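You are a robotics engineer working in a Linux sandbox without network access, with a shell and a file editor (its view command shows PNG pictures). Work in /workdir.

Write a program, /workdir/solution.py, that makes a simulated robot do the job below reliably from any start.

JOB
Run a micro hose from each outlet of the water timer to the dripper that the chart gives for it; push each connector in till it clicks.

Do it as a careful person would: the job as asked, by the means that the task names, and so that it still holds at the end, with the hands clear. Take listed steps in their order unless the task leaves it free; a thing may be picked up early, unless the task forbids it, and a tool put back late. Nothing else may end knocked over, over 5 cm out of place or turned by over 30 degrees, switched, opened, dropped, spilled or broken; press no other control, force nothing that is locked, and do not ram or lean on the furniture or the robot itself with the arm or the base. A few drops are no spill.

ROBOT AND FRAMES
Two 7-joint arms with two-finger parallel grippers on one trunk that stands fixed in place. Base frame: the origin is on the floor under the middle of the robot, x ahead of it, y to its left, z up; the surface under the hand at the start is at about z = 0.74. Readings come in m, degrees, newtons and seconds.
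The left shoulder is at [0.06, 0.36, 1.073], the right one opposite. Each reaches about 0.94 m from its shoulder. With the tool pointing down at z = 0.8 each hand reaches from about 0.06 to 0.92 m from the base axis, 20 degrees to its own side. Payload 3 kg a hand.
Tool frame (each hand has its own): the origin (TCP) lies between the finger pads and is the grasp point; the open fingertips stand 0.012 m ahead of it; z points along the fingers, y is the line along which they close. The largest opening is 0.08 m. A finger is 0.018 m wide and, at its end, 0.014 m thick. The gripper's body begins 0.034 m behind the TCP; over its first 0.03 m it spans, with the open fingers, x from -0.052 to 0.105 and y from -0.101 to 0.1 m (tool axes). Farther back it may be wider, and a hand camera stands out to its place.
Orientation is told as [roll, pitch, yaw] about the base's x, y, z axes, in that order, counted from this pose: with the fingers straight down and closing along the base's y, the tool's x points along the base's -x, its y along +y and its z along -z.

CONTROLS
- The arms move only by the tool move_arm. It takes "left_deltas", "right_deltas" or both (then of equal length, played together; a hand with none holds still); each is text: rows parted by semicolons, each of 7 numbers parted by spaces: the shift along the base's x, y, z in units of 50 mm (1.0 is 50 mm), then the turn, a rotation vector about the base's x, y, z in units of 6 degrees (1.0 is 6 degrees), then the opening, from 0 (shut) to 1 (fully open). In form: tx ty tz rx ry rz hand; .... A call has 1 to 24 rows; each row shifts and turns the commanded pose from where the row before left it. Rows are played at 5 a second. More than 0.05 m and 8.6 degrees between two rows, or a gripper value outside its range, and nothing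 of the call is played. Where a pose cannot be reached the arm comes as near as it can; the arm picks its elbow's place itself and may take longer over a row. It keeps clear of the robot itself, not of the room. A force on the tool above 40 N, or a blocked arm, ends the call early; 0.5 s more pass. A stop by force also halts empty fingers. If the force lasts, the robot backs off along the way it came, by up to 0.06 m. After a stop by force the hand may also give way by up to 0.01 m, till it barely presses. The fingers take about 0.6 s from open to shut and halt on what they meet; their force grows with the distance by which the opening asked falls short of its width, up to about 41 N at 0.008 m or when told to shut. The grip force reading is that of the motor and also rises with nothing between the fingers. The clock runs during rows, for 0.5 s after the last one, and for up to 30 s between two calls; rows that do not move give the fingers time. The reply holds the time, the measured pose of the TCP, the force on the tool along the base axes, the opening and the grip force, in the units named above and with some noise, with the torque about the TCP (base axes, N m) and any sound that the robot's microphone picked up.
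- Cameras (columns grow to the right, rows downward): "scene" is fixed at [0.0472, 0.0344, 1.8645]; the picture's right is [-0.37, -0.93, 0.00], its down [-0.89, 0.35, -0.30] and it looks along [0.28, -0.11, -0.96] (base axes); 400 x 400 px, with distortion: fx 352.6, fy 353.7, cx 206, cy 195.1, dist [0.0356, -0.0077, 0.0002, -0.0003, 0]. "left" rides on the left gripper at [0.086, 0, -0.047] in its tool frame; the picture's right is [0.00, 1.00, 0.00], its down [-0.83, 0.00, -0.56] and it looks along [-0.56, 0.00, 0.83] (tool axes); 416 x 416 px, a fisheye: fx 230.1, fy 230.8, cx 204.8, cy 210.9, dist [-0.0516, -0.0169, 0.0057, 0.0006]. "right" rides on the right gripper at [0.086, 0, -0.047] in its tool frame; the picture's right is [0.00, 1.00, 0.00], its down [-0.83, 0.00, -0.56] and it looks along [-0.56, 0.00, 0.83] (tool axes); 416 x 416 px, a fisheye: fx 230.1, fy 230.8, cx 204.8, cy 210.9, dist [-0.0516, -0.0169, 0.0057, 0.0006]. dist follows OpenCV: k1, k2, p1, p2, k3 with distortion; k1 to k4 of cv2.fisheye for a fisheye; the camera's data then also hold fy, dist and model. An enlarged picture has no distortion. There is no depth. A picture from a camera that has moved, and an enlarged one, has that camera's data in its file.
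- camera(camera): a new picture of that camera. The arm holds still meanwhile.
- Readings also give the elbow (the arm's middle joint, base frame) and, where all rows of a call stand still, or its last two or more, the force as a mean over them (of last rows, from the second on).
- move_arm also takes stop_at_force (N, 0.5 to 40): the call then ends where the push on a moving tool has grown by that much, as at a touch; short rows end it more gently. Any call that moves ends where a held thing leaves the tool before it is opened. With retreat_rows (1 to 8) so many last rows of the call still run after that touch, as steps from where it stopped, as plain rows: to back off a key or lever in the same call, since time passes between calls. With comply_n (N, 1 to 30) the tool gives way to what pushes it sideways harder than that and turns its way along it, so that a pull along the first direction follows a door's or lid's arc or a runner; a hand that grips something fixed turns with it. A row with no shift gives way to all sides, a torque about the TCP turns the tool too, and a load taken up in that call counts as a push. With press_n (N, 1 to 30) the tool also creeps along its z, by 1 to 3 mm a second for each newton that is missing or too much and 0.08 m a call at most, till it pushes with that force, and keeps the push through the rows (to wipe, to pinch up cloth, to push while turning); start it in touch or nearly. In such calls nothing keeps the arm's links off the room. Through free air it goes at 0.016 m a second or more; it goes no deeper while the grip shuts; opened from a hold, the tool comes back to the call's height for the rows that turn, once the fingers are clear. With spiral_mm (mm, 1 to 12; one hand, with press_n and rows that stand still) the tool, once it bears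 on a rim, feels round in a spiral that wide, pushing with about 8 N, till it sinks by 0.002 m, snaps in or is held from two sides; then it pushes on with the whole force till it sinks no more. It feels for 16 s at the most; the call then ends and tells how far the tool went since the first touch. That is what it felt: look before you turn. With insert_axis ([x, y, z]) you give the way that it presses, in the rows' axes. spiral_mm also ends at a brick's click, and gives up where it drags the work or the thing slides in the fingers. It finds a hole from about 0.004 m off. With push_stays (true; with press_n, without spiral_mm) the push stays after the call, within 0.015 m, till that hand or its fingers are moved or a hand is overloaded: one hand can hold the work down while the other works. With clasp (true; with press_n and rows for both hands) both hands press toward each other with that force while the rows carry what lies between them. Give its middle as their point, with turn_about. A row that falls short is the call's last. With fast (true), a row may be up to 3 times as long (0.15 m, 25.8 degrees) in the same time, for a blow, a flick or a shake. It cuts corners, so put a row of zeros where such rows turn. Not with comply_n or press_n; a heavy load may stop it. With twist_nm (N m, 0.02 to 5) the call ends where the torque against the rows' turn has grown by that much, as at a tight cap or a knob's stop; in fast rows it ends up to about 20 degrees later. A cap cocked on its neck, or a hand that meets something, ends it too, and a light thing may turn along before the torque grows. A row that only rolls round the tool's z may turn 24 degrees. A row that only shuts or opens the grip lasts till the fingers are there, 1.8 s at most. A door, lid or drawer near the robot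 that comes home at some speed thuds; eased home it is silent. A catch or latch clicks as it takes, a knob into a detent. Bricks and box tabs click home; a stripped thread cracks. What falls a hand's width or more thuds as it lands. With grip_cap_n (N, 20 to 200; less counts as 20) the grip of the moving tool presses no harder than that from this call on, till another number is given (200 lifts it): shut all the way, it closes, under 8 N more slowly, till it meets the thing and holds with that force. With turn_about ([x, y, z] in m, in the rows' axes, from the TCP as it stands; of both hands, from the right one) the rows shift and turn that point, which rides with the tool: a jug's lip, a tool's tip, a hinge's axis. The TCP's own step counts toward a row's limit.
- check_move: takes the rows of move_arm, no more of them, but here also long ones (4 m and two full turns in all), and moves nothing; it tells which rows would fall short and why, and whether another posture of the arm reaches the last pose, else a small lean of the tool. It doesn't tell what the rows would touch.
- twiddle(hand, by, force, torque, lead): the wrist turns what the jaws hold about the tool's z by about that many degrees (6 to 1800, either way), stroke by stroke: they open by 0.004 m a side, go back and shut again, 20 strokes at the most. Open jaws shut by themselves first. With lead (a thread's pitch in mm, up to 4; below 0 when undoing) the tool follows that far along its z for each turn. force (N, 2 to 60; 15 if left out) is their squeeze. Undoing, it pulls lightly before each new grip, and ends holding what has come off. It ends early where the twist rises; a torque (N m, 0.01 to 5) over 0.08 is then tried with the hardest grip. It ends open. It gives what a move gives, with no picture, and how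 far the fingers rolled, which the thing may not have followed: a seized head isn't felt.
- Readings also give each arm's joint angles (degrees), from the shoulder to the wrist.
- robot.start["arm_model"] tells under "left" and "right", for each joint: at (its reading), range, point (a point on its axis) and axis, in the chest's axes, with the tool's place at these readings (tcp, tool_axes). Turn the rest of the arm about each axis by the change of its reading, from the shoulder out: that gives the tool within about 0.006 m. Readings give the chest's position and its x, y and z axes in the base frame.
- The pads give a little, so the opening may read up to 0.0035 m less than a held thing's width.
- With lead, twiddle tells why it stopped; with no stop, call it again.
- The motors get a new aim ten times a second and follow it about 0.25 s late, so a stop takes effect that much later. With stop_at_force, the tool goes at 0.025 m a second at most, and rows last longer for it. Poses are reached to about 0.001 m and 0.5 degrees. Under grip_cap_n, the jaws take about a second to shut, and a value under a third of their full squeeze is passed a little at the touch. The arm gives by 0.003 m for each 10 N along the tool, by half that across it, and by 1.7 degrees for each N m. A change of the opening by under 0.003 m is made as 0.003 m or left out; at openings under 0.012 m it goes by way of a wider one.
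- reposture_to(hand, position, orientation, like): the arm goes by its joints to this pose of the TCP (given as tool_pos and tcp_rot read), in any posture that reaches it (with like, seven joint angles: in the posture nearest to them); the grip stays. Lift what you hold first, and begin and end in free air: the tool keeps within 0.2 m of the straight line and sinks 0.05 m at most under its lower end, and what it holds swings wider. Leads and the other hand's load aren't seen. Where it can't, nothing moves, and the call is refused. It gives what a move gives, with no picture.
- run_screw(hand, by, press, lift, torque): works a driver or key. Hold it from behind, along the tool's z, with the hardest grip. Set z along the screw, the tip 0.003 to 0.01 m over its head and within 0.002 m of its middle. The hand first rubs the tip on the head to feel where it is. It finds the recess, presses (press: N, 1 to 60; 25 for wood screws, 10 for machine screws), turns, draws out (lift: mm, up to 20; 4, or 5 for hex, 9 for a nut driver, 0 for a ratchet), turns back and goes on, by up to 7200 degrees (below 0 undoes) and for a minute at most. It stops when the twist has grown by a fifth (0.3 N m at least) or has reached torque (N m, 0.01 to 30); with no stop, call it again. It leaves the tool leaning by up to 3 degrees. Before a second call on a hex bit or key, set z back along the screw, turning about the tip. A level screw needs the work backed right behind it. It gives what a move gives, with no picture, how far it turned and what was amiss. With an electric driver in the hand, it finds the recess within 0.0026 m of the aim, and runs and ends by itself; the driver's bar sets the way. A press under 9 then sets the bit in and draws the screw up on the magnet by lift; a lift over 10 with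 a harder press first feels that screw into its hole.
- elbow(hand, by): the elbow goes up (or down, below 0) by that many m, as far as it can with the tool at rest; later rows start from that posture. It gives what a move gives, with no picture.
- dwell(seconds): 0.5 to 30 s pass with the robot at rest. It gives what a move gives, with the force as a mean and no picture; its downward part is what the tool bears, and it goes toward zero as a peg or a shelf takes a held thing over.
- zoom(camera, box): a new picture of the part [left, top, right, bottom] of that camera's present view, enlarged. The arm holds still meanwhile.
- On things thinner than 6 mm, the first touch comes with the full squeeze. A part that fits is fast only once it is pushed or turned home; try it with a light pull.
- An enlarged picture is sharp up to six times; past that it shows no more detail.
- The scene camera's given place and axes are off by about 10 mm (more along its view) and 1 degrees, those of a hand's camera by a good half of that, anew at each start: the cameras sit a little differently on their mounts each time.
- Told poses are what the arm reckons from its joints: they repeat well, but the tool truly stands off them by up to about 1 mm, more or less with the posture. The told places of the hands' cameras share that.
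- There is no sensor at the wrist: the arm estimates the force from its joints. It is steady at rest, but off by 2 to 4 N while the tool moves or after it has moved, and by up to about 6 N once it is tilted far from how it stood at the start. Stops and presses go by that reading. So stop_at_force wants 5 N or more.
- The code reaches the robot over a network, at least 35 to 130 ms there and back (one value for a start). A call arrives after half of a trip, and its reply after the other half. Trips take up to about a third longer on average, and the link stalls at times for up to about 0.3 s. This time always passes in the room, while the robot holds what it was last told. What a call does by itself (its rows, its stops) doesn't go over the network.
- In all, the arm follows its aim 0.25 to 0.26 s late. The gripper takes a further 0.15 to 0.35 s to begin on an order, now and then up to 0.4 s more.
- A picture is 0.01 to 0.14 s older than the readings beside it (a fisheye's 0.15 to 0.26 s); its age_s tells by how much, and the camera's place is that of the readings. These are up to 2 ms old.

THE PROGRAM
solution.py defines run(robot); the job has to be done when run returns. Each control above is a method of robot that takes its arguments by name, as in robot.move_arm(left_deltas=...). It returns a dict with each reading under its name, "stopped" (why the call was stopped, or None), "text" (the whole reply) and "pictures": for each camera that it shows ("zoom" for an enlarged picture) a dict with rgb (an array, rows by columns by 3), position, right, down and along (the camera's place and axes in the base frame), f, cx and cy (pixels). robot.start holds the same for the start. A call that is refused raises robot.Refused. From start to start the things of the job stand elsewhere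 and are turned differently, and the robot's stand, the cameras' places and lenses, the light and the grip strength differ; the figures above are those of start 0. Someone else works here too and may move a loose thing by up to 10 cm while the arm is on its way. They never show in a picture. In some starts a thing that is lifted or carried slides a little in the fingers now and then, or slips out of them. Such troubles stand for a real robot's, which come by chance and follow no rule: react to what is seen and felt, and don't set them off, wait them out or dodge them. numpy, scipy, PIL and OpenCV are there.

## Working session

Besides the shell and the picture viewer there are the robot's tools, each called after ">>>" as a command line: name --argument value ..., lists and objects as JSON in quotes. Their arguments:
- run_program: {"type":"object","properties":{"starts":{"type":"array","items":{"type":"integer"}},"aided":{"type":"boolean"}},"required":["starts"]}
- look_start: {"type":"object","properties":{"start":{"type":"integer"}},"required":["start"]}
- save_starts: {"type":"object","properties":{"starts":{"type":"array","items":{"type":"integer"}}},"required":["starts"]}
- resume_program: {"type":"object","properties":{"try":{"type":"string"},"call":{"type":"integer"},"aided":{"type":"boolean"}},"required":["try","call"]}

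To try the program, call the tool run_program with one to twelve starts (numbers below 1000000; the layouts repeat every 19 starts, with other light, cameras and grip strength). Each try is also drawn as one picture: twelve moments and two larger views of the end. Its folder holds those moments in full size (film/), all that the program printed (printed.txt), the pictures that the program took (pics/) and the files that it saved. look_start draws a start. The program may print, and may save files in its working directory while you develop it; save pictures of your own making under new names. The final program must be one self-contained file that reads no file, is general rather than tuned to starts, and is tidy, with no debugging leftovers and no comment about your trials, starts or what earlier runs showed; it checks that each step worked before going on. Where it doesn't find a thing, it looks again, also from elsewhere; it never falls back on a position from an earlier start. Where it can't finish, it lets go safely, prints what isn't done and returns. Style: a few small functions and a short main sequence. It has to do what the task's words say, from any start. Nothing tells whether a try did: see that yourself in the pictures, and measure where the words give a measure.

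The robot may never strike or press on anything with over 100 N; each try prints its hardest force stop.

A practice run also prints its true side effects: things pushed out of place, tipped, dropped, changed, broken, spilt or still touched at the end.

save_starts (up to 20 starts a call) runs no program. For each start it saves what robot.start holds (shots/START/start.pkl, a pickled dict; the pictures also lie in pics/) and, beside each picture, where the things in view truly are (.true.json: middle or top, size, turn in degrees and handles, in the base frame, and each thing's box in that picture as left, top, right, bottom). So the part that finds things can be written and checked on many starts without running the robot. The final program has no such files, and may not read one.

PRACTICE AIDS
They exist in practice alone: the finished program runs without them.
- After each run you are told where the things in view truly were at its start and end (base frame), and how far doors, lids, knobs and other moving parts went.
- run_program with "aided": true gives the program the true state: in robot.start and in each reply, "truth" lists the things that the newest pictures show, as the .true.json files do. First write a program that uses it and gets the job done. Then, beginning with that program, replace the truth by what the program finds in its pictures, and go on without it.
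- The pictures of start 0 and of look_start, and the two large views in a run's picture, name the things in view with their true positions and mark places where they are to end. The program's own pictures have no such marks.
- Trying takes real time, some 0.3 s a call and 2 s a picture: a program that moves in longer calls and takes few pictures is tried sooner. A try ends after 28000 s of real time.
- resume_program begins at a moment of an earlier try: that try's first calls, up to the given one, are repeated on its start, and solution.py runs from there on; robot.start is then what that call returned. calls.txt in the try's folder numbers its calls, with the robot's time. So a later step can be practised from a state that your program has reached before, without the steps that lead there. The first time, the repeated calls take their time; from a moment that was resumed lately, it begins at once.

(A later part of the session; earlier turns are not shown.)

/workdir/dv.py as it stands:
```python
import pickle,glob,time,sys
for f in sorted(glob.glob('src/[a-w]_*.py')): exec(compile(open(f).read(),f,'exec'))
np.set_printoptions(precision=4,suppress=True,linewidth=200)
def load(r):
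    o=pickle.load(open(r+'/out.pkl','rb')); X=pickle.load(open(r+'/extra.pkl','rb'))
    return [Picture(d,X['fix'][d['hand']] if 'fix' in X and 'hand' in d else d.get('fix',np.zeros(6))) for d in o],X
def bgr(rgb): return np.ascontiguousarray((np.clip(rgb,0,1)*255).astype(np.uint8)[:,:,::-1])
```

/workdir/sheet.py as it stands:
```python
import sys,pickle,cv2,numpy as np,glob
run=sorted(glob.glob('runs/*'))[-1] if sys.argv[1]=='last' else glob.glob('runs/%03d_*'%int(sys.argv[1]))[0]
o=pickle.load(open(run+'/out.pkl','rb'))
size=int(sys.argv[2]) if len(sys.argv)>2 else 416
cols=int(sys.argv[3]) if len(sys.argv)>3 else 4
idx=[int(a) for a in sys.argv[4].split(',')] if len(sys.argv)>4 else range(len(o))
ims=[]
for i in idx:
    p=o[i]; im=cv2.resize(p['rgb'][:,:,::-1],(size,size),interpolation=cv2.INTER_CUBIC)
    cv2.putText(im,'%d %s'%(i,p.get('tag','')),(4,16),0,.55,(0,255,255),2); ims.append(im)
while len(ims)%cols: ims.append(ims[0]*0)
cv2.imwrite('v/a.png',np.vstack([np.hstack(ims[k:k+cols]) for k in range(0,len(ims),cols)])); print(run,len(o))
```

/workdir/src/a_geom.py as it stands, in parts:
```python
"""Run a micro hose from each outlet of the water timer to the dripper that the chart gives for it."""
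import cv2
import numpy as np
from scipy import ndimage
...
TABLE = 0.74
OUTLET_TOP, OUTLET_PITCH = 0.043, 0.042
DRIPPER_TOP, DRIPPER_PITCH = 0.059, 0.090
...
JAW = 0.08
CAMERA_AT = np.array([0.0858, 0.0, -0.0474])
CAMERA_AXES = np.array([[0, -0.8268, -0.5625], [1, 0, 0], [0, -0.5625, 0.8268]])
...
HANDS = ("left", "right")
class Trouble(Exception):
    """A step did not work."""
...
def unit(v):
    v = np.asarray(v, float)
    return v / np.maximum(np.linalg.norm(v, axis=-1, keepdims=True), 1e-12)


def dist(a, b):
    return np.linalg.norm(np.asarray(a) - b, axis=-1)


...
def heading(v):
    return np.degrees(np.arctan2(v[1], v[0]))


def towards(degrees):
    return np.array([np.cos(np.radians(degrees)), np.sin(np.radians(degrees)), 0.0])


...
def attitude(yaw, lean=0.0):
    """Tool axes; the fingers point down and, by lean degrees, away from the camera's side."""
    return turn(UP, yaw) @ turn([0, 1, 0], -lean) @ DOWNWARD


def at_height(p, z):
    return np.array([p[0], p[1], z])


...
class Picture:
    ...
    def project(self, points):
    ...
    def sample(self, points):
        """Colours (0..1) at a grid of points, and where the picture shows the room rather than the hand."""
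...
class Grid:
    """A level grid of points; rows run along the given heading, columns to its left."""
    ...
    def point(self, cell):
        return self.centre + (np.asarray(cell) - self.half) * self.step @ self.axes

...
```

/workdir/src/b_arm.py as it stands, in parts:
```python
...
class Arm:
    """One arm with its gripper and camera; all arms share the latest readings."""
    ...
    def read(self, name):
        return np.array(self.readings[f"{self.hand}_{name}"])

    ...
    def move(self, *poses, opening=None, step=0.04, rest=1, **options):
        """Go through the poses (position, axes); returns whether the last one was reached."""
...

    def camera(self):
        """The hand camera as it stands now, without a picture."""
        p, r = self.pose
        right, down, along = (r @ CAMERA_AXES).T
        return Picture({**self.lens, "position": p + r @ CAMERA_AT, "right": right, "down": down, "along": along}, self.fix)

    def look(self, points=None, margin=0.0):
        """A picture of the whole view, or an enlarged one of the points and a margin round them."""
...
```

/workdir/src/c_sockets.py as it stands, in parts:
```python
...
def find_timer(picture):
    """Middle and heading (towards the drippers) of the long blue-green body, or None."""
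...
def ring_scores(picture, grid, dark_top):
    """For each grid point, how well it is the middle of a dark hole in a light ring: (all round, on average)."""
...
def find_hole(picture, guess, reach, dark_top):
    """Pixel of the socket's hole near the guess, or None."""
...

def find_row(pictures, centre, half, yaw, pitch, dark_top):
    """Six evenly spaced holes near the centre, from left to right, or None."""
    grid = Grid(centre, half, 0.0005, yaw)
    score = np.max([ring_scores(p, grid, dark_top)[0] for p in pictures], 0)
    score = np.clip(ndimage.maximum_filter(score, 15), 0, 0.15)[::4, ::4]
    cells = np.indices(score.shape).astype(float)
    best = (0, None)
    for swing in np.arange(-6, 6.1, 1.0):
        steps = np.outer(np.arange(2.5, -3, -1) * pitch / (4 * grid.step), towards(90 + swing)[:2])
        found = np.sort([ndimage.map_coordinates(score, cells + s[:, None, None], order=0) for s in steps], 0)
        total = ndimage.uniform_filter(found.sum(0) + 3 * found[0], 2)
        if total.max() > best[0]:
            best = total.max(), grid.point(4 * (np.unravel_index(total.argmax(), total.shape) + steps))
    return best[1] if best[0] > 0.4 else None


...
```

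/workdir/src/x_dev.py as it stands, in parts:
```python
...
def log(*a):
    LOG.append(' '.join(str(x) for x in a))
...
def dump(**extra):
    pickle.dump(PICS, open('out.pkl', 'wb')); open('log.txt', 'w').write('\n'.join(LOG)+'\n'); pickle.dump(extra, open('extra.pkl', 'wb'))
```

View /workdir/start0/pics/000_scene.png

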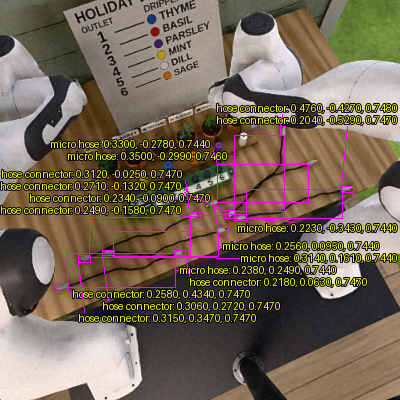

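```bash
cd /workdir && ls runs/013_start0 runs/013_start0/* | head -60; python sheet.py 13 400 4 11,12,13,14,15,16,17,18,19,20,21,22; cat runs/013_start0/log.txt | cut -c1-220 | head -50
```

```text
runs/013_start0/calls.txt
runs/013_start0/extra.pkl
runs/013_start0/film.png
runs/013_start0/log.txt
runs/013_start0/out.pkl
runs/013_start0/printed.txt
runs/013_start0/solution.py

runs/013_start0:
calls.txt
extra.pkl
film
film.png
log.txt
out.pkl
pics
printed.txt
solution.py

runs/013_start0/film:
00_0s.png
01_6s.png
02_11s.png
03_18s.png
04_24s.png
05_31s.png
06_36s.png
07_43s.png
08_50s.png
09_55s.png
10_61s.png
11_61s.png

runs/013_start0/pics:
000_left.json
000_left.png
000_right.json
000_right.png
000_scene.json
000_scene.png
001_left.json
001_left.png
002_right.json
002_right.png
005_right.json
005_right.png
008_zoom.json
008_zoom.png
009_zoom.json
009_zoom.png
010_zoom.json
010_zoom.png
012_zoom.json
012_zoom.png
015_zoom.json
015_zoom.png
018_zoom.json
018_zoom.png
020_zoom.json
020_zoom.png
runs/013_start12 24
    move l 2.9 [0.4201, 0.4502, 1.0798] [0.0, 0.0, 0.0] F [-1.6, -0.4, 0.0] w 0.0802 q [-5, -32, -8, 148, -5, 64, -10] 
    move r 4.6 [0.5005, -0.0794, 1.0804] [-0.1, 0.0, -0.1] F [-1.3, -0.9, 1.3] w 0.0802 q [16, -5, 17, 123, 2, 62, 31] 
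[ 0.402 -0.017  0.773] 0.0
    move r 6.2 [0.4365, -0.0606, 1.0305] [-0.3, 9.9, -0.1] F [-0.5, 0.8, 1.7] w 0.0802 q [18, -4, 18, 128, 8, 64, 32] 
seen [0, 6, 7]
seen [1, 2, 3, 4, 5, 8]
seen [5, 11]
    move r 11.1 [0.444, -0.0631, 0.9925] [0.2, -0.2, 54.9] F [1.2, -0.8, 1.3] w 0.0802 q [20, -5, 18, 137, 2, 48, -19] 
seen [0, 1, 2, 3, 4, 8, 9]
    move r 15.1 [0.4448, -0.0307, 0.9918] [-0.2, 0.0, -54.9] F [0.1, -0.5, 1.6] w 0.0802 q [18, -1, 22, 132, 1, 49, 95] 
seen [1, 2, 3, 4, 5, 8, 9]
    move r 17.9 [0.4056, -0.047, 0.9187] [0.1, -24.9, -0.1] F [-0.1, -1.2, 2.3] w 0.0802 q [16, -2, 25, 151, -52, 19, 90] 
seen [1, 2, 3, 4, 8, 9]
    move r 19.9 [0.4759, -0.0467, 0.9737] [-0.1, 10.0, -0.2] F [0.6, 1.3, -0.3] w 0.0802 q [16, 7, 20, 124, 4, 58, 34] 
seen [1, 2, 3, 4, 8, 9]
rms 0.12693250291459127 0.7008856438295443 [ 0. -0.  0. -0.  0. -0.] [ 0.001  -0.0024  0.0112  0.0004  0.0011  0.0031]
    move r 23.6 [0.4199, -0.4495, 1.0807] [-0.2, 0.0, 0.1] F [-0.2, -1.0, 0.0] w 0.0802 q [-5, -32, -8, 148, -5, 64, -10] 
    move l 27.3 [0.4441, -0.0624, 0.9912] [0.1, -0.1, 54.9] F [0.2, -0.8, 0.7] w 0.0802 q [11, 11, 38, 119, -9, 52, 109] 
seen [0, 1, 2, 3, 4, 8, 9]
    move l 31.2 [0.4445, -0.0304, 0.9917] [-0.1, -0.1, -55.0] F [-0.7, 0.1, -0.2] w 0.0802 q [-1, 8, 47, 124, -7, 51, -4] 
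seen [1, 2, 3, 4, 5, 8, 9]
    move l 34.0 [0.4048, -0.0458, 0.9175] [0.0, -25.1, 0.0] F [-0.5, -0.9, 1.0] w 0.0802 q [17, 10, 34, 137, -55, 30, 97] 
seen [1, 2, 3, 4, 8, 9]
    move l 36.1 [0.4764, -0.0456, 0.9724] [0.1, 10.2, 0.0] F [-2.1, -0.7, -1.9] w 0.0802 q [1, 22, 45, 111, -9, 61, 50] 
seen [1, 2, 3, 4, 8, 9]
rms 0.14637606288837254 0.6946673841728324 [ 0.0061  0.0022  0.0069 -0.0032 -0.0103  0.0021] [ 0.001  -0.0012  0.0111  0.0033  0.001   0.003 ]
rms 0.15690581526960706 0.7205931337131092 [ 0.0061  0.0023  0.0075 -0.0024 -0.0101  0.0012] [ 0.0008 -0.0013  0.0115  0.003   0.0022  0.0021]
    move l 40.8 [0.398, -0.0486, 1.05] [0.0, -45.2, 0.1] F [-0.1, 0.5, 0.5] w 0.0802 q [2, -14, 53, 140, -52, 33, 98] 
    move l 43.3 [0.3978, 0.2216, 1.0194] [-0.1, 15.0, -0.1] F [-1.4, -0.7, -0.1] w 0.0802 q [22, -20, -2, 146, 5, 68, 18] 
    move r 44.8 [0.3975, -0.3189, 1.0201] [-0.3, 14.8, -0.3] F [1.5, 0.3, 0.9] w 0.0802 q [3, -24, 3, 149, 3, 70, 5] 
    move r 47.0 [0.4202, -0.4498, 1.0802] [-0.3, -0.1, 0.1] F [0.2, -0.4, 0.2] w 0.0802 q [-5, -32, -8, 148, -5, 64, -10] 
{'stopped': None, 'text': 'left hand would fall short: row 6 (row 6: the arm is stretched; short by 0.349 m and 22.0 degrees; no clear posture reaches the last pose from here)', 'left hand would fall short': 'row 6 (row 
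    move l 50.0 [0.2195, 0.0745, 0.8995] [0.0, 0.2, 82.1] F [-2.7, 0.6, -1.0] w 0.0277 q [20, -26, 49, 167, 35, 35, 119] 
    move l 52.1 [0.2196, 0.0744, 0.7963] [-0.2, 44.8, 81.7] F [-2.1, 0.1, 1.7] w 0.0277 q [23, 9, 27, 164, 128, 37, 5] 
    move l 53.8 [0.2195, 0.0744, 0.7563] [-0.1, 44.8, 81.7] F [-2.2, 0.3, 1.6] w 0.0277 q [23, 20, 23, 160, 132, 38, -6] 
    move l 54.9 [0.2196, 0.0743, 0.7562] [-0.1, 44.7, 81.7] F [-2.1, 0.2, 1.4] w 0.0137 q [23, 20, 23, 160, 132, 38, -6] 
    move l 57.1 [0.2193, 0.0739, 0.9061] [0.3, 45.2, 82.2] F [-1.9, -0.9, 0.2] w 0.0137 q [51, -22, 6, 174, 106, 31, 42] 
    move l 61.0 [0.39, -0.0019, 0.8988] [0.0, -45.2, -0.1] F [-0.1, 0.9, 2.1] w 0.0137 q [-42, -42, 99, 152, -27, -2, 95] 
```

View /workdir/v/a.png

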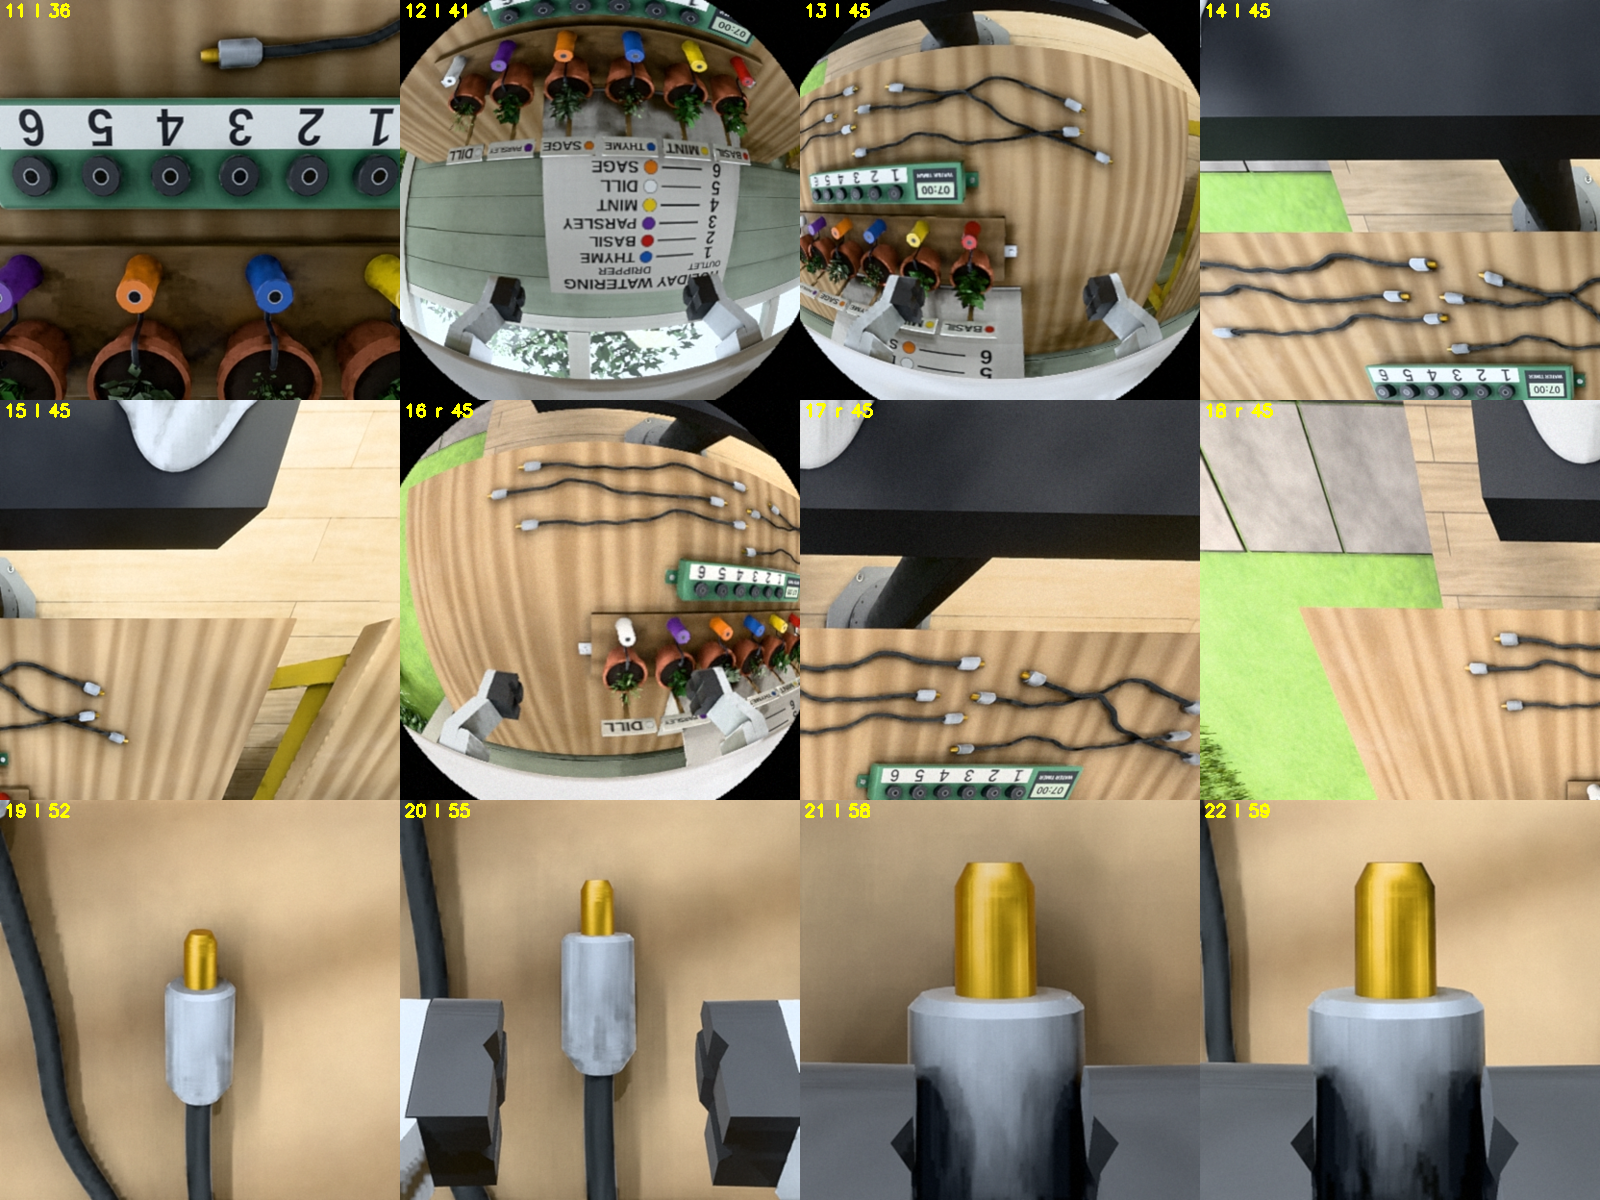

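```bash
cd /workdir && cat > t5.py <<'E'
exec(open('dv.py').read())
ims=[]
for r in sorted(glob.glob('runs/013_*')):
    P,X=load(r); S=X['S']; c=S[:6].mean(0)
    row=[]
    for k in (0,3):
        p=P[X['over'][k]]
        im=p.rgb.astype(np.float32)/255
        l=np.log(im+0.03)
        g=Grid(at_height(c+[-0.13,0.27*(1 if k==0 else -1),0],0.74),(0.08,0.25),0.004)
        w=np.median(p.sample(g.points)[0].reshape(-1,3),0); lw=np.log(w+0.03)
        d=l-lw
        print(r,k,w,lw[2]-lw[0],lw[1]-lw[0])
        ch=d[...,2]-d[...,0]; lum=d.mean(-1)
        row+= [bgr(im)[:260], cv2.cvtColor(np.clip(128+ch*200,0,255).astype(np.uint8),cv2.COLOR_GRAY2BGR)[:260]]
    ims.append(np.hstack(row))
cv2.imwrite('v/a.png',np.vstack(ims))
E
python t5.py; python - <<'E'
import json
t=json.load(open('/workdir/shots/3/pics/000_scene.true.json'))
print(type(t)); 
for a in (t if isinstance(t,list) else t['things'])[:16]:
    if 'hose' in a['name'] and 'conn' not in a['name']: print(a)
E
```

```text
runs/013_start0 0 [0.502  0.3882 0.2471] -0.65233994 -0.24052554
runs/013_start0 3 [0.498  0.3922 0.2745] -0.55046725 -0.22379357
runs/013_start1 0 [0.4549 0.3529 0.2196] -0.6640557 -0.23606533
runs/013_start1 3 [0.5608 0.4392 0.298 ] -0.5883178 -0.2303884
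runs/013_start11 0 [0.6549 0.5098 0.3412] -0.61259806 -0.23806971
runs/013_start11 3 [0.7137 0.5765 0.4   ] -0.5478867 -0.20401573
runs/013_start12 0 [0.6118 0.5216 0.3922] -0.41884476 -0.15145546
runs/013_start12 3 [0.7529 0.6196 0.4549] -0.47911078 -0.18668868
runs/013_start16 0 [0.6    0.4549 0.2784] -0.71422046 -0.26177305
runs/013_start16 3 [0.5843 0.451  0.2902] -0.65157217 -0.24467921
runs/013_start8 0 [0.5373 0.4235 0.2902] -0.5718752 -0.22374862
runs/013_start8 3 [0.6275 0.502  0.3725] -0.49055332 -0.21180046
<class 'dict'>
{'name': 'micro hose', 'centre': [0.268, 0.085, 0.744], 'corners': [[0.258, -0.084, 0.747], [0.279, 0.255, 0.747], [0.279, 0.255, 0.747], [0.258, -0.084, 0.747]], 'top_z': 0.747, 'box': [86, 231, 201, 241]}
{'name': 'micro hose', 'centre': [0.288, -0.318, 0.744], 'corners': [[0.287, -0.488, 0.747], [0.287, -0.488, 0.747], [0.289, -0.148, 0.747], [0.289, -0.148, 0.747]], 'top_z': 0.747, 'box': [223, 219, 304, 230]}
{'name': 'micro hose', 'centre': [0.356, 0.144, 0.744], 'corners': [[0.336, -0.025, 0.747], [0.375, 0.313, 0.747], [0.375, 0.313, 0.747], [0.336, -0.025, 0.747]], 'top_z': 0.747, 'box': [68, 199, 180, 212]}
{'name': 'micro hose', 'centre': [0.335, -0.294, 0.744], 'corners': [[0.328, -0.464, 0.747], [0.343, -0.125, 0.747], [0.343, -0.125, 0.747], [0.328, -0.464, 0.747]], 'top_z': 0.747, 'box': [215, 204, 299, 214]}
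{'name': 'micro hose', 'centre': [0.39, 0.083, 0.744], 'corners': [[0.38, -0.086, 0.747], [0.401, 0.253, 0.747], [0.401, 0.253, 0.747], [0.38, -0.086, 0.747]], 'top_z': 0.747, 'box': [88, 189, 200, 199]}
{'name': 'micro hose', 'centre': [0.376, -0.385, 0.744], 'corners': [[0.393, -0.554, 0.747], [0.393, -0.554, 0.747], [0.359, -0.216, 0.747], [0.359, -0.216, 0.747]], 'top_z': 0.747, 'box': [246, 184, 359, 202]}
```

View /workdir/v/a.png

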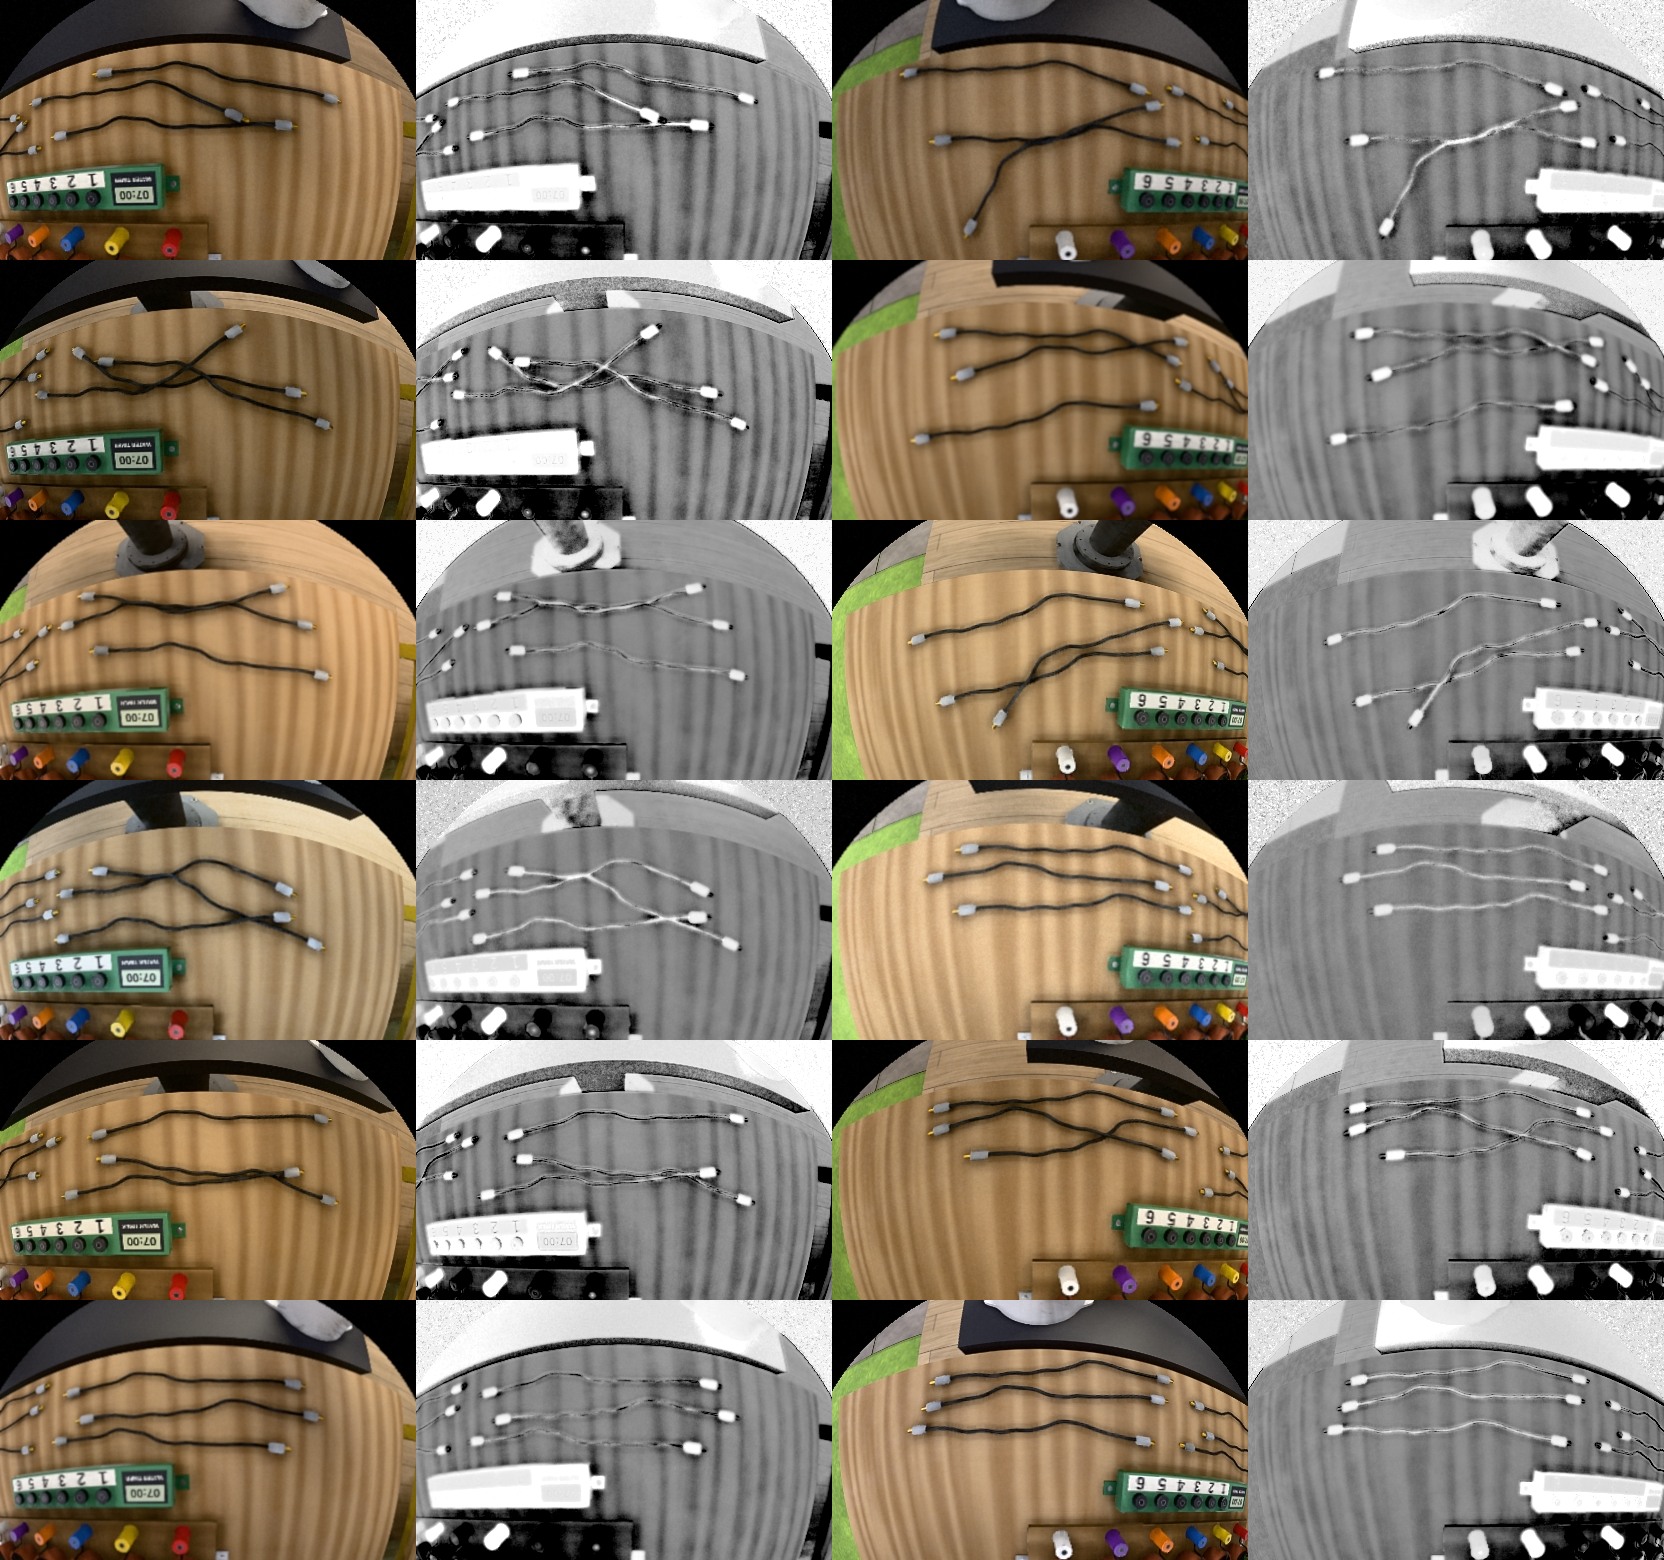

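```bash
cd /workdir && python - <<'E'
import json,glob,collections
names=collections.Counter()
for s in range(19):
    for f in glob.glob(f'shots/{s}/pics/*.true.json'):
        t=json.load(open(f))
        for a in t['things']: names[a['name']]+=1
print(names)
for s in (0,3,11):
  seen=set()
  for f in glob.glob(f'shots/{s}/pics/*.true.json'):
    for a in json.load(open(f))['things']:
        if 'hose' not in a['name'] and a['name'] not in seen: seen.add(a['name']); print(s,{k:v for k,v in a.items() if k!='box'})
E
```

```text
Counter({'hose connector': 570, 'micro hose': 342})
```

```bash
cd /workdir && python - <<'E'
s=open('src/c_sockets.py').read()
i=s.index('def find_row(')
s=s[:i]+'''def row_places(row):
    """The six holes of a row (x, y, z, heading of its normal in radians, pitch), from left to right."""
    return row[:3] + np.outer(np.arange(2.5, -3, -1) * row[4], towards(np.degrees(row[3]) + 90))


def find_row(pictures, row, reach, dark_top):
    """Six evenly spaced holes within reach of the guessed row, or None."""
    grid = Grid(row[:3], (reach, reach + 2.8 * row[4]), 0.0005, np.degrees(row[3]))
    score = np.max([ring_scores(p, grid, dark_top)[0] for p in pictures], 0)
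    score = np.clip(ndimage.maximum_filter(score, 15), 0, 0.15)[::4, ::4]
    cells = np.indices(score.shape).astype(float)
    best = (0.4, None)
    for swing, scale in product(np.radians(np.arange(-6, 6.1)), np.arange(0.92, 1.09, 0.02)):
        steps = row_places(np.array([0, 0, 0, swing, scale * row[4] / 4 / grid.step]))[:, :2]
        found = np.sort([ndimage.map_coordinates(score, cells + s[:, None, None], order=0) for s in steps], 0)
        total = ndimage.uniform_filter(found.sum(0) + 3 * found[0], 2)
        cell = np.unravel_index(total.argmax(), total.shape)
        if total[cell] > best[0] and found[1][cell] > 0.02:
            best = total[cell], np.array([*grid.point(4 * np.array(cell)), row[3] + swing, scale * row[4]])
    return best[1]


def sight(picture, rows, reach):
    """Which sockets of the rows (outlets, then drippers) a picture shows, and at which pixels."""
    sockets = np.vstack([row_places(row) for row in rows])
    pixels = [find_hole(picture, s, reach, dark_top=k < 6) for k, s in enumerate(sockets)]
    seen = [k for k, pixel in enumerate(pixels) if pixel is not None]
    return picture, seen, np.reshape([pixels[k] for k in seen], (-1, 2))


def adjust(sightings, rows, fixes):
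    """Fit the rows and the hand cameras' offsets, in place, to the sightings; returns the usual miss."""
    usual = np.array([[TABLE + OUTLET_TOP, OUTLET_PITCH], [TABLE + DRIPPER_TOP, DRIPPER_PITCH]])

    def misses(x):
        for part, values in zip([*rows, *fixes], np.split(x, np.cumsum([len(p) for p in [*rows, *fixes]]))):
            part[:] = values
        sockets = np.vstack([row_places(row) for row in rows])
        return np.vstack([(p.project(sockets[seen]) - pixels) * dist(sockets[seen], p.position)[:, None] / p.focal
                          for p, seen, pixels in sightings]).ravel()

    def errors(x):
        return np.concatenate([misses(x) / 0.0005, *[fix / np.repeat([0.008, 0.015], 3) for fix in fixes],
                               *[(row[2::2] - u) / [0.005, 0.001] for row, u in zip(rows, usual)]])

    fit = least_squares(errors, np.concatenate([*rows, *fixes]), loss="cauchy", x_scale=0.001)
    return np.median(np.abs(misses(fit.x)))
'''
open('src/c_sockets.py','w').write(s)
s=open('src/a_geom.py').read()
s=s.replace('import cv2\n','from itertools import product\n\nimport cv2\n',1)
open('src/a_geom.py','w').write(s)
s=open('src/b_arm.py').read()
s=s.replace('''    def camera(self):''','''    def aim_at(self, point, distance, yaw, lean):
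        """Bring the camera to look at the point from that distance."""
        r = attitude(yaw, lean)
        return self.move((point - r @ (distance * CAMERA_AXES @ unit([0, -0.2, 1]) + CAMERA_AT), r), rest=2)

    def park(self):
        self.move(([0.42, self.side * 0.45, 1.08], attitude(0)), opening=JAW)

    def camera(self):''')
open('src/b_arm.py','w').write(s)
E
cat > src/d_survey.py <<'E'


def find_outlets(arm):
    """A first guess of the row of outlets."""
    for x, y, z in [(0.5, -0.08, 1.08), (0.62, -0.15, 1.12), (0.42, 0.0, 1.1), (0.5, -0.3, 1.12)]:
        arm.move(([x, y, z], attitude(0)), rest=2)
        timer = find_timer(arm.look())
        if timer is None:
            continue
        middle, yaw = timer
        middle = at_height(middle + 0.014 * towards(yaw) - 0.044 * towards(yaw + 90), TABLE + OUTLET_TOP)
        arm.aim_at(middle, 0.28, yaw, -10)
        picture = arm.look(middle, 0.17)
        row = find_row([picture], np.array([*middle, np.radians(yaw), OUTLET_PITCH]), 0.05, dark_top=True)
        if row is not None:
            return row, picture
    raise Trouble("the timer's outlets are not in view")


def find_drippers(arm, outlets):
    """The row of drippers behind the outlets, and the pictures that show it."""
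    yaw, pictures = np.degrees(outlets[3]), []
    guess = np.array([*at_height(outlets[:3] + 0.075 * towards(yaw), TABLE + DRIPPER_TOP), outlets[3], DRIPPER_PITCH])
    for lean in (-10, 5):
        for pair in row_places(guess).reshape(3, 2, 3):
            arm.aim_at(pair.mean(0), 0.3, yaw, lean)
            pictures.append(arm.look(pair.mean(0), 0.115))
        row = find_row(pictures, guess, 0.05, dark_top=False)
        if row is not None:
            return row, pictures
    raise Trouble("the drippers are not in view")


def calibrate(arm, rows, sightings, fixes):
    """Look at the sockets from several sides, so that their places and the camera's offset come out together."""
    for swing, lean, distance in [(0, -10, 0.25), (0, 25, 0.2), (55, 0, 0.27), (-55, 0, 0.27)]:
        yaw = np.degrees(rows[0][3])
        middle = rows[0][:3] + 0.036 * towards(yaw)
        arm.aim_at(middle, distance, yaw + swing, lean)
        sightings.append(sight(arm.look(middle, 0.11), rows, 0.017))
        adjust(sightings, rows, fixes)


def survey(left, right):
    """The places of the outlets and of the drippers, from left to right, and pictures of the drippers."""
    fixes = [left.fix, right.fix]
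    left.park()
    outlets, picture = find_outlets(right)
    rows = [outlets]
    sightings = [sight(picture, rows, 0.008)]
    adjust(sightings, rows, fixes)
    calibrate(right, rows, sightings, fixes)
    drippers, pictures = find_drippers(right, outlets)
    rows.append(drippers)
    sightings = [sight(p, rows, 0.008) for p in pictures + [s[0] for s in sightings]]
    adjust(sightings, rows, fixes)
    right.park()
    calibrate(left, rows, sightings, fixes)
    sightings = [sight(s[0], rows, 0.004) for s in sightings]
    miss = adjust(sightings, rows, fixes)
    log('survey', miss * 1000, [s[1] for s in sightings], *rows, *fixes)
    if miss > 0.001 or len({k for s in sightings for k in s[1]}) < 11:
        raise Trouble("the sockets could not be measured")
    return row_places(outlets), row_places(drippers), pictures
E
cat > mk.sh <<'E'
cat src/[a-w]_*.py src/x_dev.py "$@" > solution.py
E
cat > e4.py <<'E'
def run(robot):
  X={}
  try:
    readings=dict(robot.start); L,R=[Arm(robot,h,readings) for h in HANDS]
    O,D,pics=survey(L,R); X.update(S=np.vstack([O,D]),fix={'left':L.fix,'right':R.fix},drip=[p.index for p in pics])
    c=O.mean(0); yaw=heading(O[0]-O[5])-90; n,u=towards(yaw),towards(yaw+90)
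    X['chart']=[]
    L.move((at_height(c-0.02*n,1.05),attitude(yaw,45)),rest=2); X['chart']+=[L.look().index, L.look(at_height(c+0.25*n,1.0),0.2).index]
    L.move((at_height(c-0.02*n+0.15*u,1.05),attitude(yaw,45)),rest=2); X['chart']+=[L.look().index]
    X['over']={}; X['truth']={}
    for a in(L,R):
        X['over'][a.hand]=[]
        for dn,du,z,lean in[(-0.19,0.08,1.06,0),(-0.19,0.40,1.06,0),(0.0,0.40,1.08,-25),(0.0,0.08,1.08,-25)]:
            r=attitude(yaw,lean)
            a.move((at_height(c+dn*n+a.side*du*u,z)-r@CAMERA_AT,r),rest=2)
            X['over'][a.hand].append(a.look().index)
            if dn<0:
              for t in robot.camera(camera=a.hand)['truth']: X['truth'][t['name'],tuple(t['centre'])]=t
        a.park()
  finally: dump(**X)
E
sh mk.sh e4.py
```

```text
(no output)
```

>>> run_program --starts '[0,1,8,11,12,16]' --aided true

```text
start 0: the program ran to its end; ended at 78 s after 57 calls; force stops 0; side effects: none; picture: runs/014_start0/film.png
truly, at the start (base frame, m): micro hose middle [0.238, 0.249, 0.744]; hose connector middle [0.258, 0.434, 0.747], turned 172.0 degrees; hose connector middle [0.218, 0.063, 0.747], turned 172.0 degrees; micro hose middle [0.223, -0.343, 0.744]; hose connector middle [0.249, -0.158, 0.747], turned 167.0 degrees; hose connector middle [0.204, -0.529, 0.747], turned 171.0 degrees; micro hose middle [0.256, 0.095, 0.744]; hose connector middle [0.306, 0.272, 0.747], turned 97.0 degrees; hose connector middle [0.234, -0.09, 0.747], turned 175.0 degrees; micro hose middle [0.35, -0.299, 0.746]; hose connector middle [0.271, -0.132, 0.747], turned 17.0 degrees; hose connector middle [0.476, -0.427, 0.748], turned -121.0 degrees; micro hose middle [0.314, 0.161, 0.744]; hose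 connector middle [0.315, 0.347, 0.747], turned 179.0 degrees; hose connector middle [0.312, -0.025, 0.747], turned 179.0 degrees; micro hose middle [0.33, -0.278, 0.744]
truly, at the end (base frame, m): micro hose middle [0.238, 0.249, 0.744]; hose connector middle [0.258, 0.434, 0.747], turned 172.0 degrees; hose connector middle [0.218, 0.063, 0.747], turned 172.0 degrees; micro hose middle [0.223, -0.343, 0.744]; hose connector middle [0.249, -0.158, 0.747], turned 167.0 degrees; hose connector middle [0.204, -0.529, 0.747], turned 171.0 degrees; micro hose middle [0.256, 0.095, 0.744]; hose connector middle [0.306, 0.272, 0.747], turned 97.0 degrees; hose connector middle [0.234, -0.09, 0.747], turned 175.0 degrees; micro hose middle [0.35, -0.299, 0.746]; hose connector middle [0.271, -0.132, 0.747], turned 17.0 degrees; hose connector middle [0.476, -0.427, 0.748], turned -121.0 degrees; micro hose middle [0.314, 0.161, 0.744]; hose connector middle [0.315, 0.347, 0.747], turned 179.0 degrees; hose connector middle [0.312, -0.025, 0.747], turned 179.0 degrees; micro hose middle [0.33, -0.278, 0.744]

start 1: the program ran to its end; ended at 88 s after 65 calls; force stops 0; side effects: none; picture: runs/014_start1/film.png
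truly, at the start (base frame, m): micro hose middle [0.36, 0.148, 0.746]; hose connector middle [0.413, 0.326, 0.747], turned 165.0 degrees; hose connector middle [0.311, -0.031, 0.747], turned -158.0 degrees; micro hose middle [0.288, -0.373, 0.746]; hose connector middle [0.305, -0.189, 0.748], turned -98.0 degrees; hose connector middle [0.275, -0.559, 0.747], turned 177.0 degrees; micro hose middle [0.347, 0.085, 0.747]; hose connector middle [0.366, 0.269, 0.747], turned 176.0 degrees; hose connector middle [0.283, -0.081, 0.749], turned -116.0 degrees; micro hose middle [0.308, -0.347, 0.744]; hose connector middle [0.263, -0.167, 0.747], turned -165.0 degrees; hose connector middle [0.348, -0.529, 0.747], turned -165.0 degrees; micro hose middle [0.345, 0.012, 0.748]; hose connector middle [0.274, 0.174, 0.748], turned -32.0 degrees; hose connector middle [0.344, -0.169, 0.747], turned 166.0 degrees; micro hose middle [0.416, -0.424, 0.744]
truly, at the end (base frame, m): micro hose middle [0.36, 0.148, 0.746]; hose connector middle [0.413, 0.326, 0.747], turned 165.0 degrees; hose connector middle [0.311, -0.031, 0.747], turned -158.0 degrees; micro hose middle [0.288, -0.373, 0.746]; hose connector middle [0.305, -0.189, 0.748], turned -98.0 degrees; hose connector middle [0.275, -0.559, 0.747], turned 177.0 degrees; micro hose middle [0.347, 0.085, 0.747]; hose connector middle [0.366, 0.269, 0.747], turned 176.0 degrees; hose connector middle [0.283, -0.081, 0.749], turned -116.0 degrees; micro hose middle [0.308, -0.347, 0.744]; hose connector middle [0.263, -0.167, 0.747], turned -165.0 degrees; hose connector middle [0.348, -0.529, 0.747], turned -165.0 degrees; micro hose middle [0.345, 0.012, 0.748]; hose connector middle [0.274, 0.174, 0.748], turned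 -32.0 degrees; hose connector middle [0.344, -0.169, 0.747], turned 166.0 degrees; micro hose middle [0.416, -0.424, 0.744]

start 8: the program ran to its end; ended at 82 s after 57 calls; force stops 0; side effects: none; picture: runs/014_start8/film.png
truly, at the start (base frame, m): micro hose middle [0.24, 0.117, 0.744]; hose connector middle [0.241, 0.304, 0.747], turned 179.0 degrees; hose connector middle [0.238, -0.069, 0.747], turned 179.0 degrees; micro hose middle [0.215, -0.331, 0.744]; hose connector middle [0.207, -0.145, 0.747], turned -178.0 degrees; hose connector middle [0.223, -0.518, 0.747], turned -178.0 degrees; micro hose middle [0.292, 0.148, 0.744]; hose connector middle [0.291, 0.335, 0.747], turned 180.0 degrees; hose connector middle [0.293, -0.038, 0.747], turned 180.0 degrees; micro hose middle [0.258, -0.346, 0.744]; hose connector middle [0.249, -0.16, 0.747], turned -178.0 degrees; hose connector middle [0.267, -0.532, 0.747], turned -178.0 degrees; micro hose middle [0.337, 0.09, 0.744]; hose connector middle [0.35, 0.276, 0.747], turned 175.0 degrees; hose connector middle [0.323, -0.096, 0.747], turned 175.0 degrees; micro hose middle [0.314, -0.375, 0.744]
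truly, at the end (base frame, m): micro hose middle [0.24, 0.117, 0.744]; hose connector middle [0.241, 0.304, 0.747], turned 179.0 degrees; hose connector middle [0.238, -0.069, 0.747], turned 179.0 degrees; micro hose middle [0.215, -0.331, 0.744]; hose connector middle [0.207, -0.145, 0.747], turned -178.0 degrees; hose connector middle [0.223, -0.518, 0.747], turned -178.0 degrees; micro hose middle [0.292, 0.148, 0.744]; hose connector middle [0.291, 0.335, 0.747], turned 180.0 degrees; hose connector middle [0.293, -0.038, 0.747], turned 180.0 degrees; micro hose middle [0.258, -0.346, 0.744]; hose connector middle [0.249, -0.16, 0.747], turned -178.0 degrees; hose connector middle [0.267, -0.532, 0.747], turned -178.0 degrees; micro hose middle [0.337, 0.09, 0.744]; hose connector middle [0.35, 0.276, 0.747], turned 175.0 degrees; hose connector middle [0.323, -0.096, 0.747], turned 175.0 degrees; micro hose middle [0.314, -0.375, 0.744]

start 11: the program ran to its end; ended at 82 s after 57 calls; force stops 0; side effects: none; picture: runs/014_start11/film.png
truly, at the start (base frame, m): micro hose middle [0.493, 0.163, 0.746]; hose connector middle [0.459, 0.342, 0.747], turned -67.0 degrees; hose connector middle [0.5, -0.022, 0.747], turned -174.0 degrees; micro hose middle [0.506, -0.344, 0.744]; hose connector middle [0.48, -0.161, 0.747], turned -176.0 degrees; hose connector middle [0.538, -0.527, 0.747], turned -170.0 degrees; micro hose middle [0.494, 0.202, 0.746]; hose connector middle [0.519, 0.387, 0.747], turned 178.0 degrees; hose connector middle [0.454, 0.02, 0.747], turned -138.0 degrees; micro hose middle [0.569, -0.244, 0.746]; hose connector middle [0.497, -0.074, 0.747], turned -164.0 degrees; hose connector middle [0.683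, -0.384, 0.748], turned -39.0 degrees; micro hose middle [0.579, 0.235, 0.744]; hose connector middle [0.601, 0.42, 0.747], turned 173.0 degrees; hose connector middle [0.558, 0.049, 0.747], turned 173.0 degrees; micro hose middle [0.603, -0.294, 0.744]
truly, at the end (base frame, m): micro hose middle [0.493, 0.163, 0.746]; hose connector middle [0.459, 0.342, 0.747], turned -67.0 degrees; hose connector middle [0.5, -0.022, 0.747], turned -174.0 degrees; micro hose middle [0.506, -0.344, 0.744]; hose connector middle [0.48, -0.161, 0.747], turned -176.0 degrees; hose connector middle [0.538, -0.527, 0.747], turned -170.0 degrees; micro hose middle [0.494, 0.202, 0.746]; hose connector middle [0.519, 0.387, 0.747], turned 178.0 degrees; hose connector middle [0.454, 0.02, 0.747], turned -138.0 degrees; micro hose middle [0.569, -0.244, 0.746]; hose connector middle [0.497, -0.074, 0.747], turned -164.0 degrees; hose connector middle [0.683, -0.384, 0.748], turned -39.0 degrees; micro hose middle [0.579, 0.235, 0.744]; hose connector middle [0.601, 0.42, 0.747], turned 173.0 degrees; hose connector middle [0.558, 0.049, 0.747], turned 173.0 degrees; micro hose middle [0.603, -0.294, 0.744]

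start 12: the program ran to its end; ended at 81 s after 57 calls; force stops 0; side effects: none; picture: runs/014_start12/film.png
truly, at the start (base frame, m): micro hose middle [0.403, 0.171, 0.746]; hose connector middle [0.466, 0.347, 0.747], turned 162.0 degrees; hose connector middle [0.343, -0.005, 0.747], turned -17.0 degrees; micro hose middle [0.324, -0.292, 0.744]; hose connector middle [0.325, -0.105, 0.747], turned 179.0 degrees; hose connector middle [0.323, -0.478, 0.747], turned 179.0 degrees; micro hose middle [0.367, 0.11, 0.744]; hose connector middle [0.384, 0.29, 0.747], turned 160.0 degrees; hose connector middle [0.37, -0.074, 0.747], turned 175.0 degrees; micro hose middle [0.366, -0.348, 0.744]; hose connector middle [0.368, -0.161, 0.747], turned 179.0 degrees; hose connector middle [0.365, -0.534, 0.747], turned 179.0 degrees; micro hose middle [0.44, 0.101, 0.745]; hose connector middle [0.427, 0.287, 0.748], turned -86.0 degrees; hose connector middle [0.449, -0.084, 0.747], turned -171.0 degrees; micro hose middle [0.412, -0.294, 0.744]
truly, at the end (base frame, m): micro hose middle [0.403, 0.171, 0.746]; hose connector middle [0.466, 0.347, 0.747], turned 162.0 degrees; hose connector middle [0.343, -0.005, 0.747], turned -17.0 degrees; micro hose middle [0.324, -0.292, 0.744]; hose connector middle [0.325, -0.105, 0.747], turned 179.0 degrees; hose connector middle [0.323, -0.478, 0.747], turned 179.0 degrees; micro hose middle [0.367, 0.11, 0.744]; hose connector middle [0.384, 0.29, 0.747], turned 160.0 degrees; hose connector middle [0.37, -0.074, 0.747], turned 175.0 degrees; micro hose middle [0.366, -0.348, 0.744]; hose connector middle [0.368, -0.161, 0.747], turned 179.0 degrees; hose connector middle [0.365, -0.534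, 0.747], turned 179.0 degrees; micro hose middle [0.44, 0.101, 0.745]; hose connector middle [0.427, 0.287, 0.748], turned -86.0 degrees; hose connector middle [0.449, -0.084, 0.747], turned -171.0 degrees; micro hose middle [0.412, -0.294, 0.744]

start 16: the program ran to its end; ended at 81 s after 57 calls; force stops 0; side effects: none; picture: runs/014_start16/film.png
truly, at the start (base frame, m): micro hose middle [0.275, 0.078, 0.744]; hose connector middle [0.291, -0.107, 0.747], turned -175.0 degrees; micro hose middle [0.265, -0.44, 0.744]; hose connector middle [0.259, -0.254, 0.747], turned -179.0 degrees; hose connector middle [0.27, -0.627, 0.747], turned -179.0 degrees; micro hose middle [0.368, 0.095, 0.744]; hose connector middle [0.401, 0.278, 0.747], turned 172.0 degrees; hose connector middle [0.336, -0.089, 0.747], turned 171.0 degrees; micro hose middle [0.311, -0.441, 0.746]; hose connector middle [0.338, -0.257, 0.747], turned -90.0 degrees; hose connector middle [0.31, -0.625, 0.747], turned -171.0 degrees; micro hose middle [0.378, 0.021, 0.745]; hose connector middle [0.361, 0.206, 0.748], turned -135.0 degrees; hose connector middle [0.388, -0.165, 0.747], turned 180.0 degrees; micro hose middle [0.324, -0.382, 0.744]; hose connector middle [0.281, -0.204, 0.747], turned -174.0 degrees
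truly, at the end (base frame, m): micro hose middle [0.275, 0.078, 0.744]; hose connector middle [0.258, 0.264, 0.747], turned -175.0 degrees; hose connector middle [0.291, -0.107, 0.747], turned -175.0 degrees; micro hose middle [0.265, -0.44, 0.744]; hose connector middle [0.259, -0.254, 0.747], turned -179.0 degrees; hose connector middle [0.27, -0.627, 0.747], turned -179.0 degrees; micro hose middle [0.368, 0.095, 0.744]; hose connector middle [0.401, 0.278, 0.747], turned 172.0 degrees; hose connector middle [0.336, -0.089, 0.747], turned 171.0 degrees; micro hose middle [0.311, -0.441, 0.746]; hose connector middle [0.338, -0.257, 0.747], turned -90.0 degrees; hose connector middle [0.31, -0.625, 0.747], turned -171.0 degrees; micro hose middle [0.378, 0.021, 0.745]; hose connector middle [0.361, 0.206, 0.748], turned -135.0 degrees; hose connector middle [0.388, -0.165, 0.747], turned 180.0 degrees; micro hose middle [0.324, -0.382, 0.744]
```

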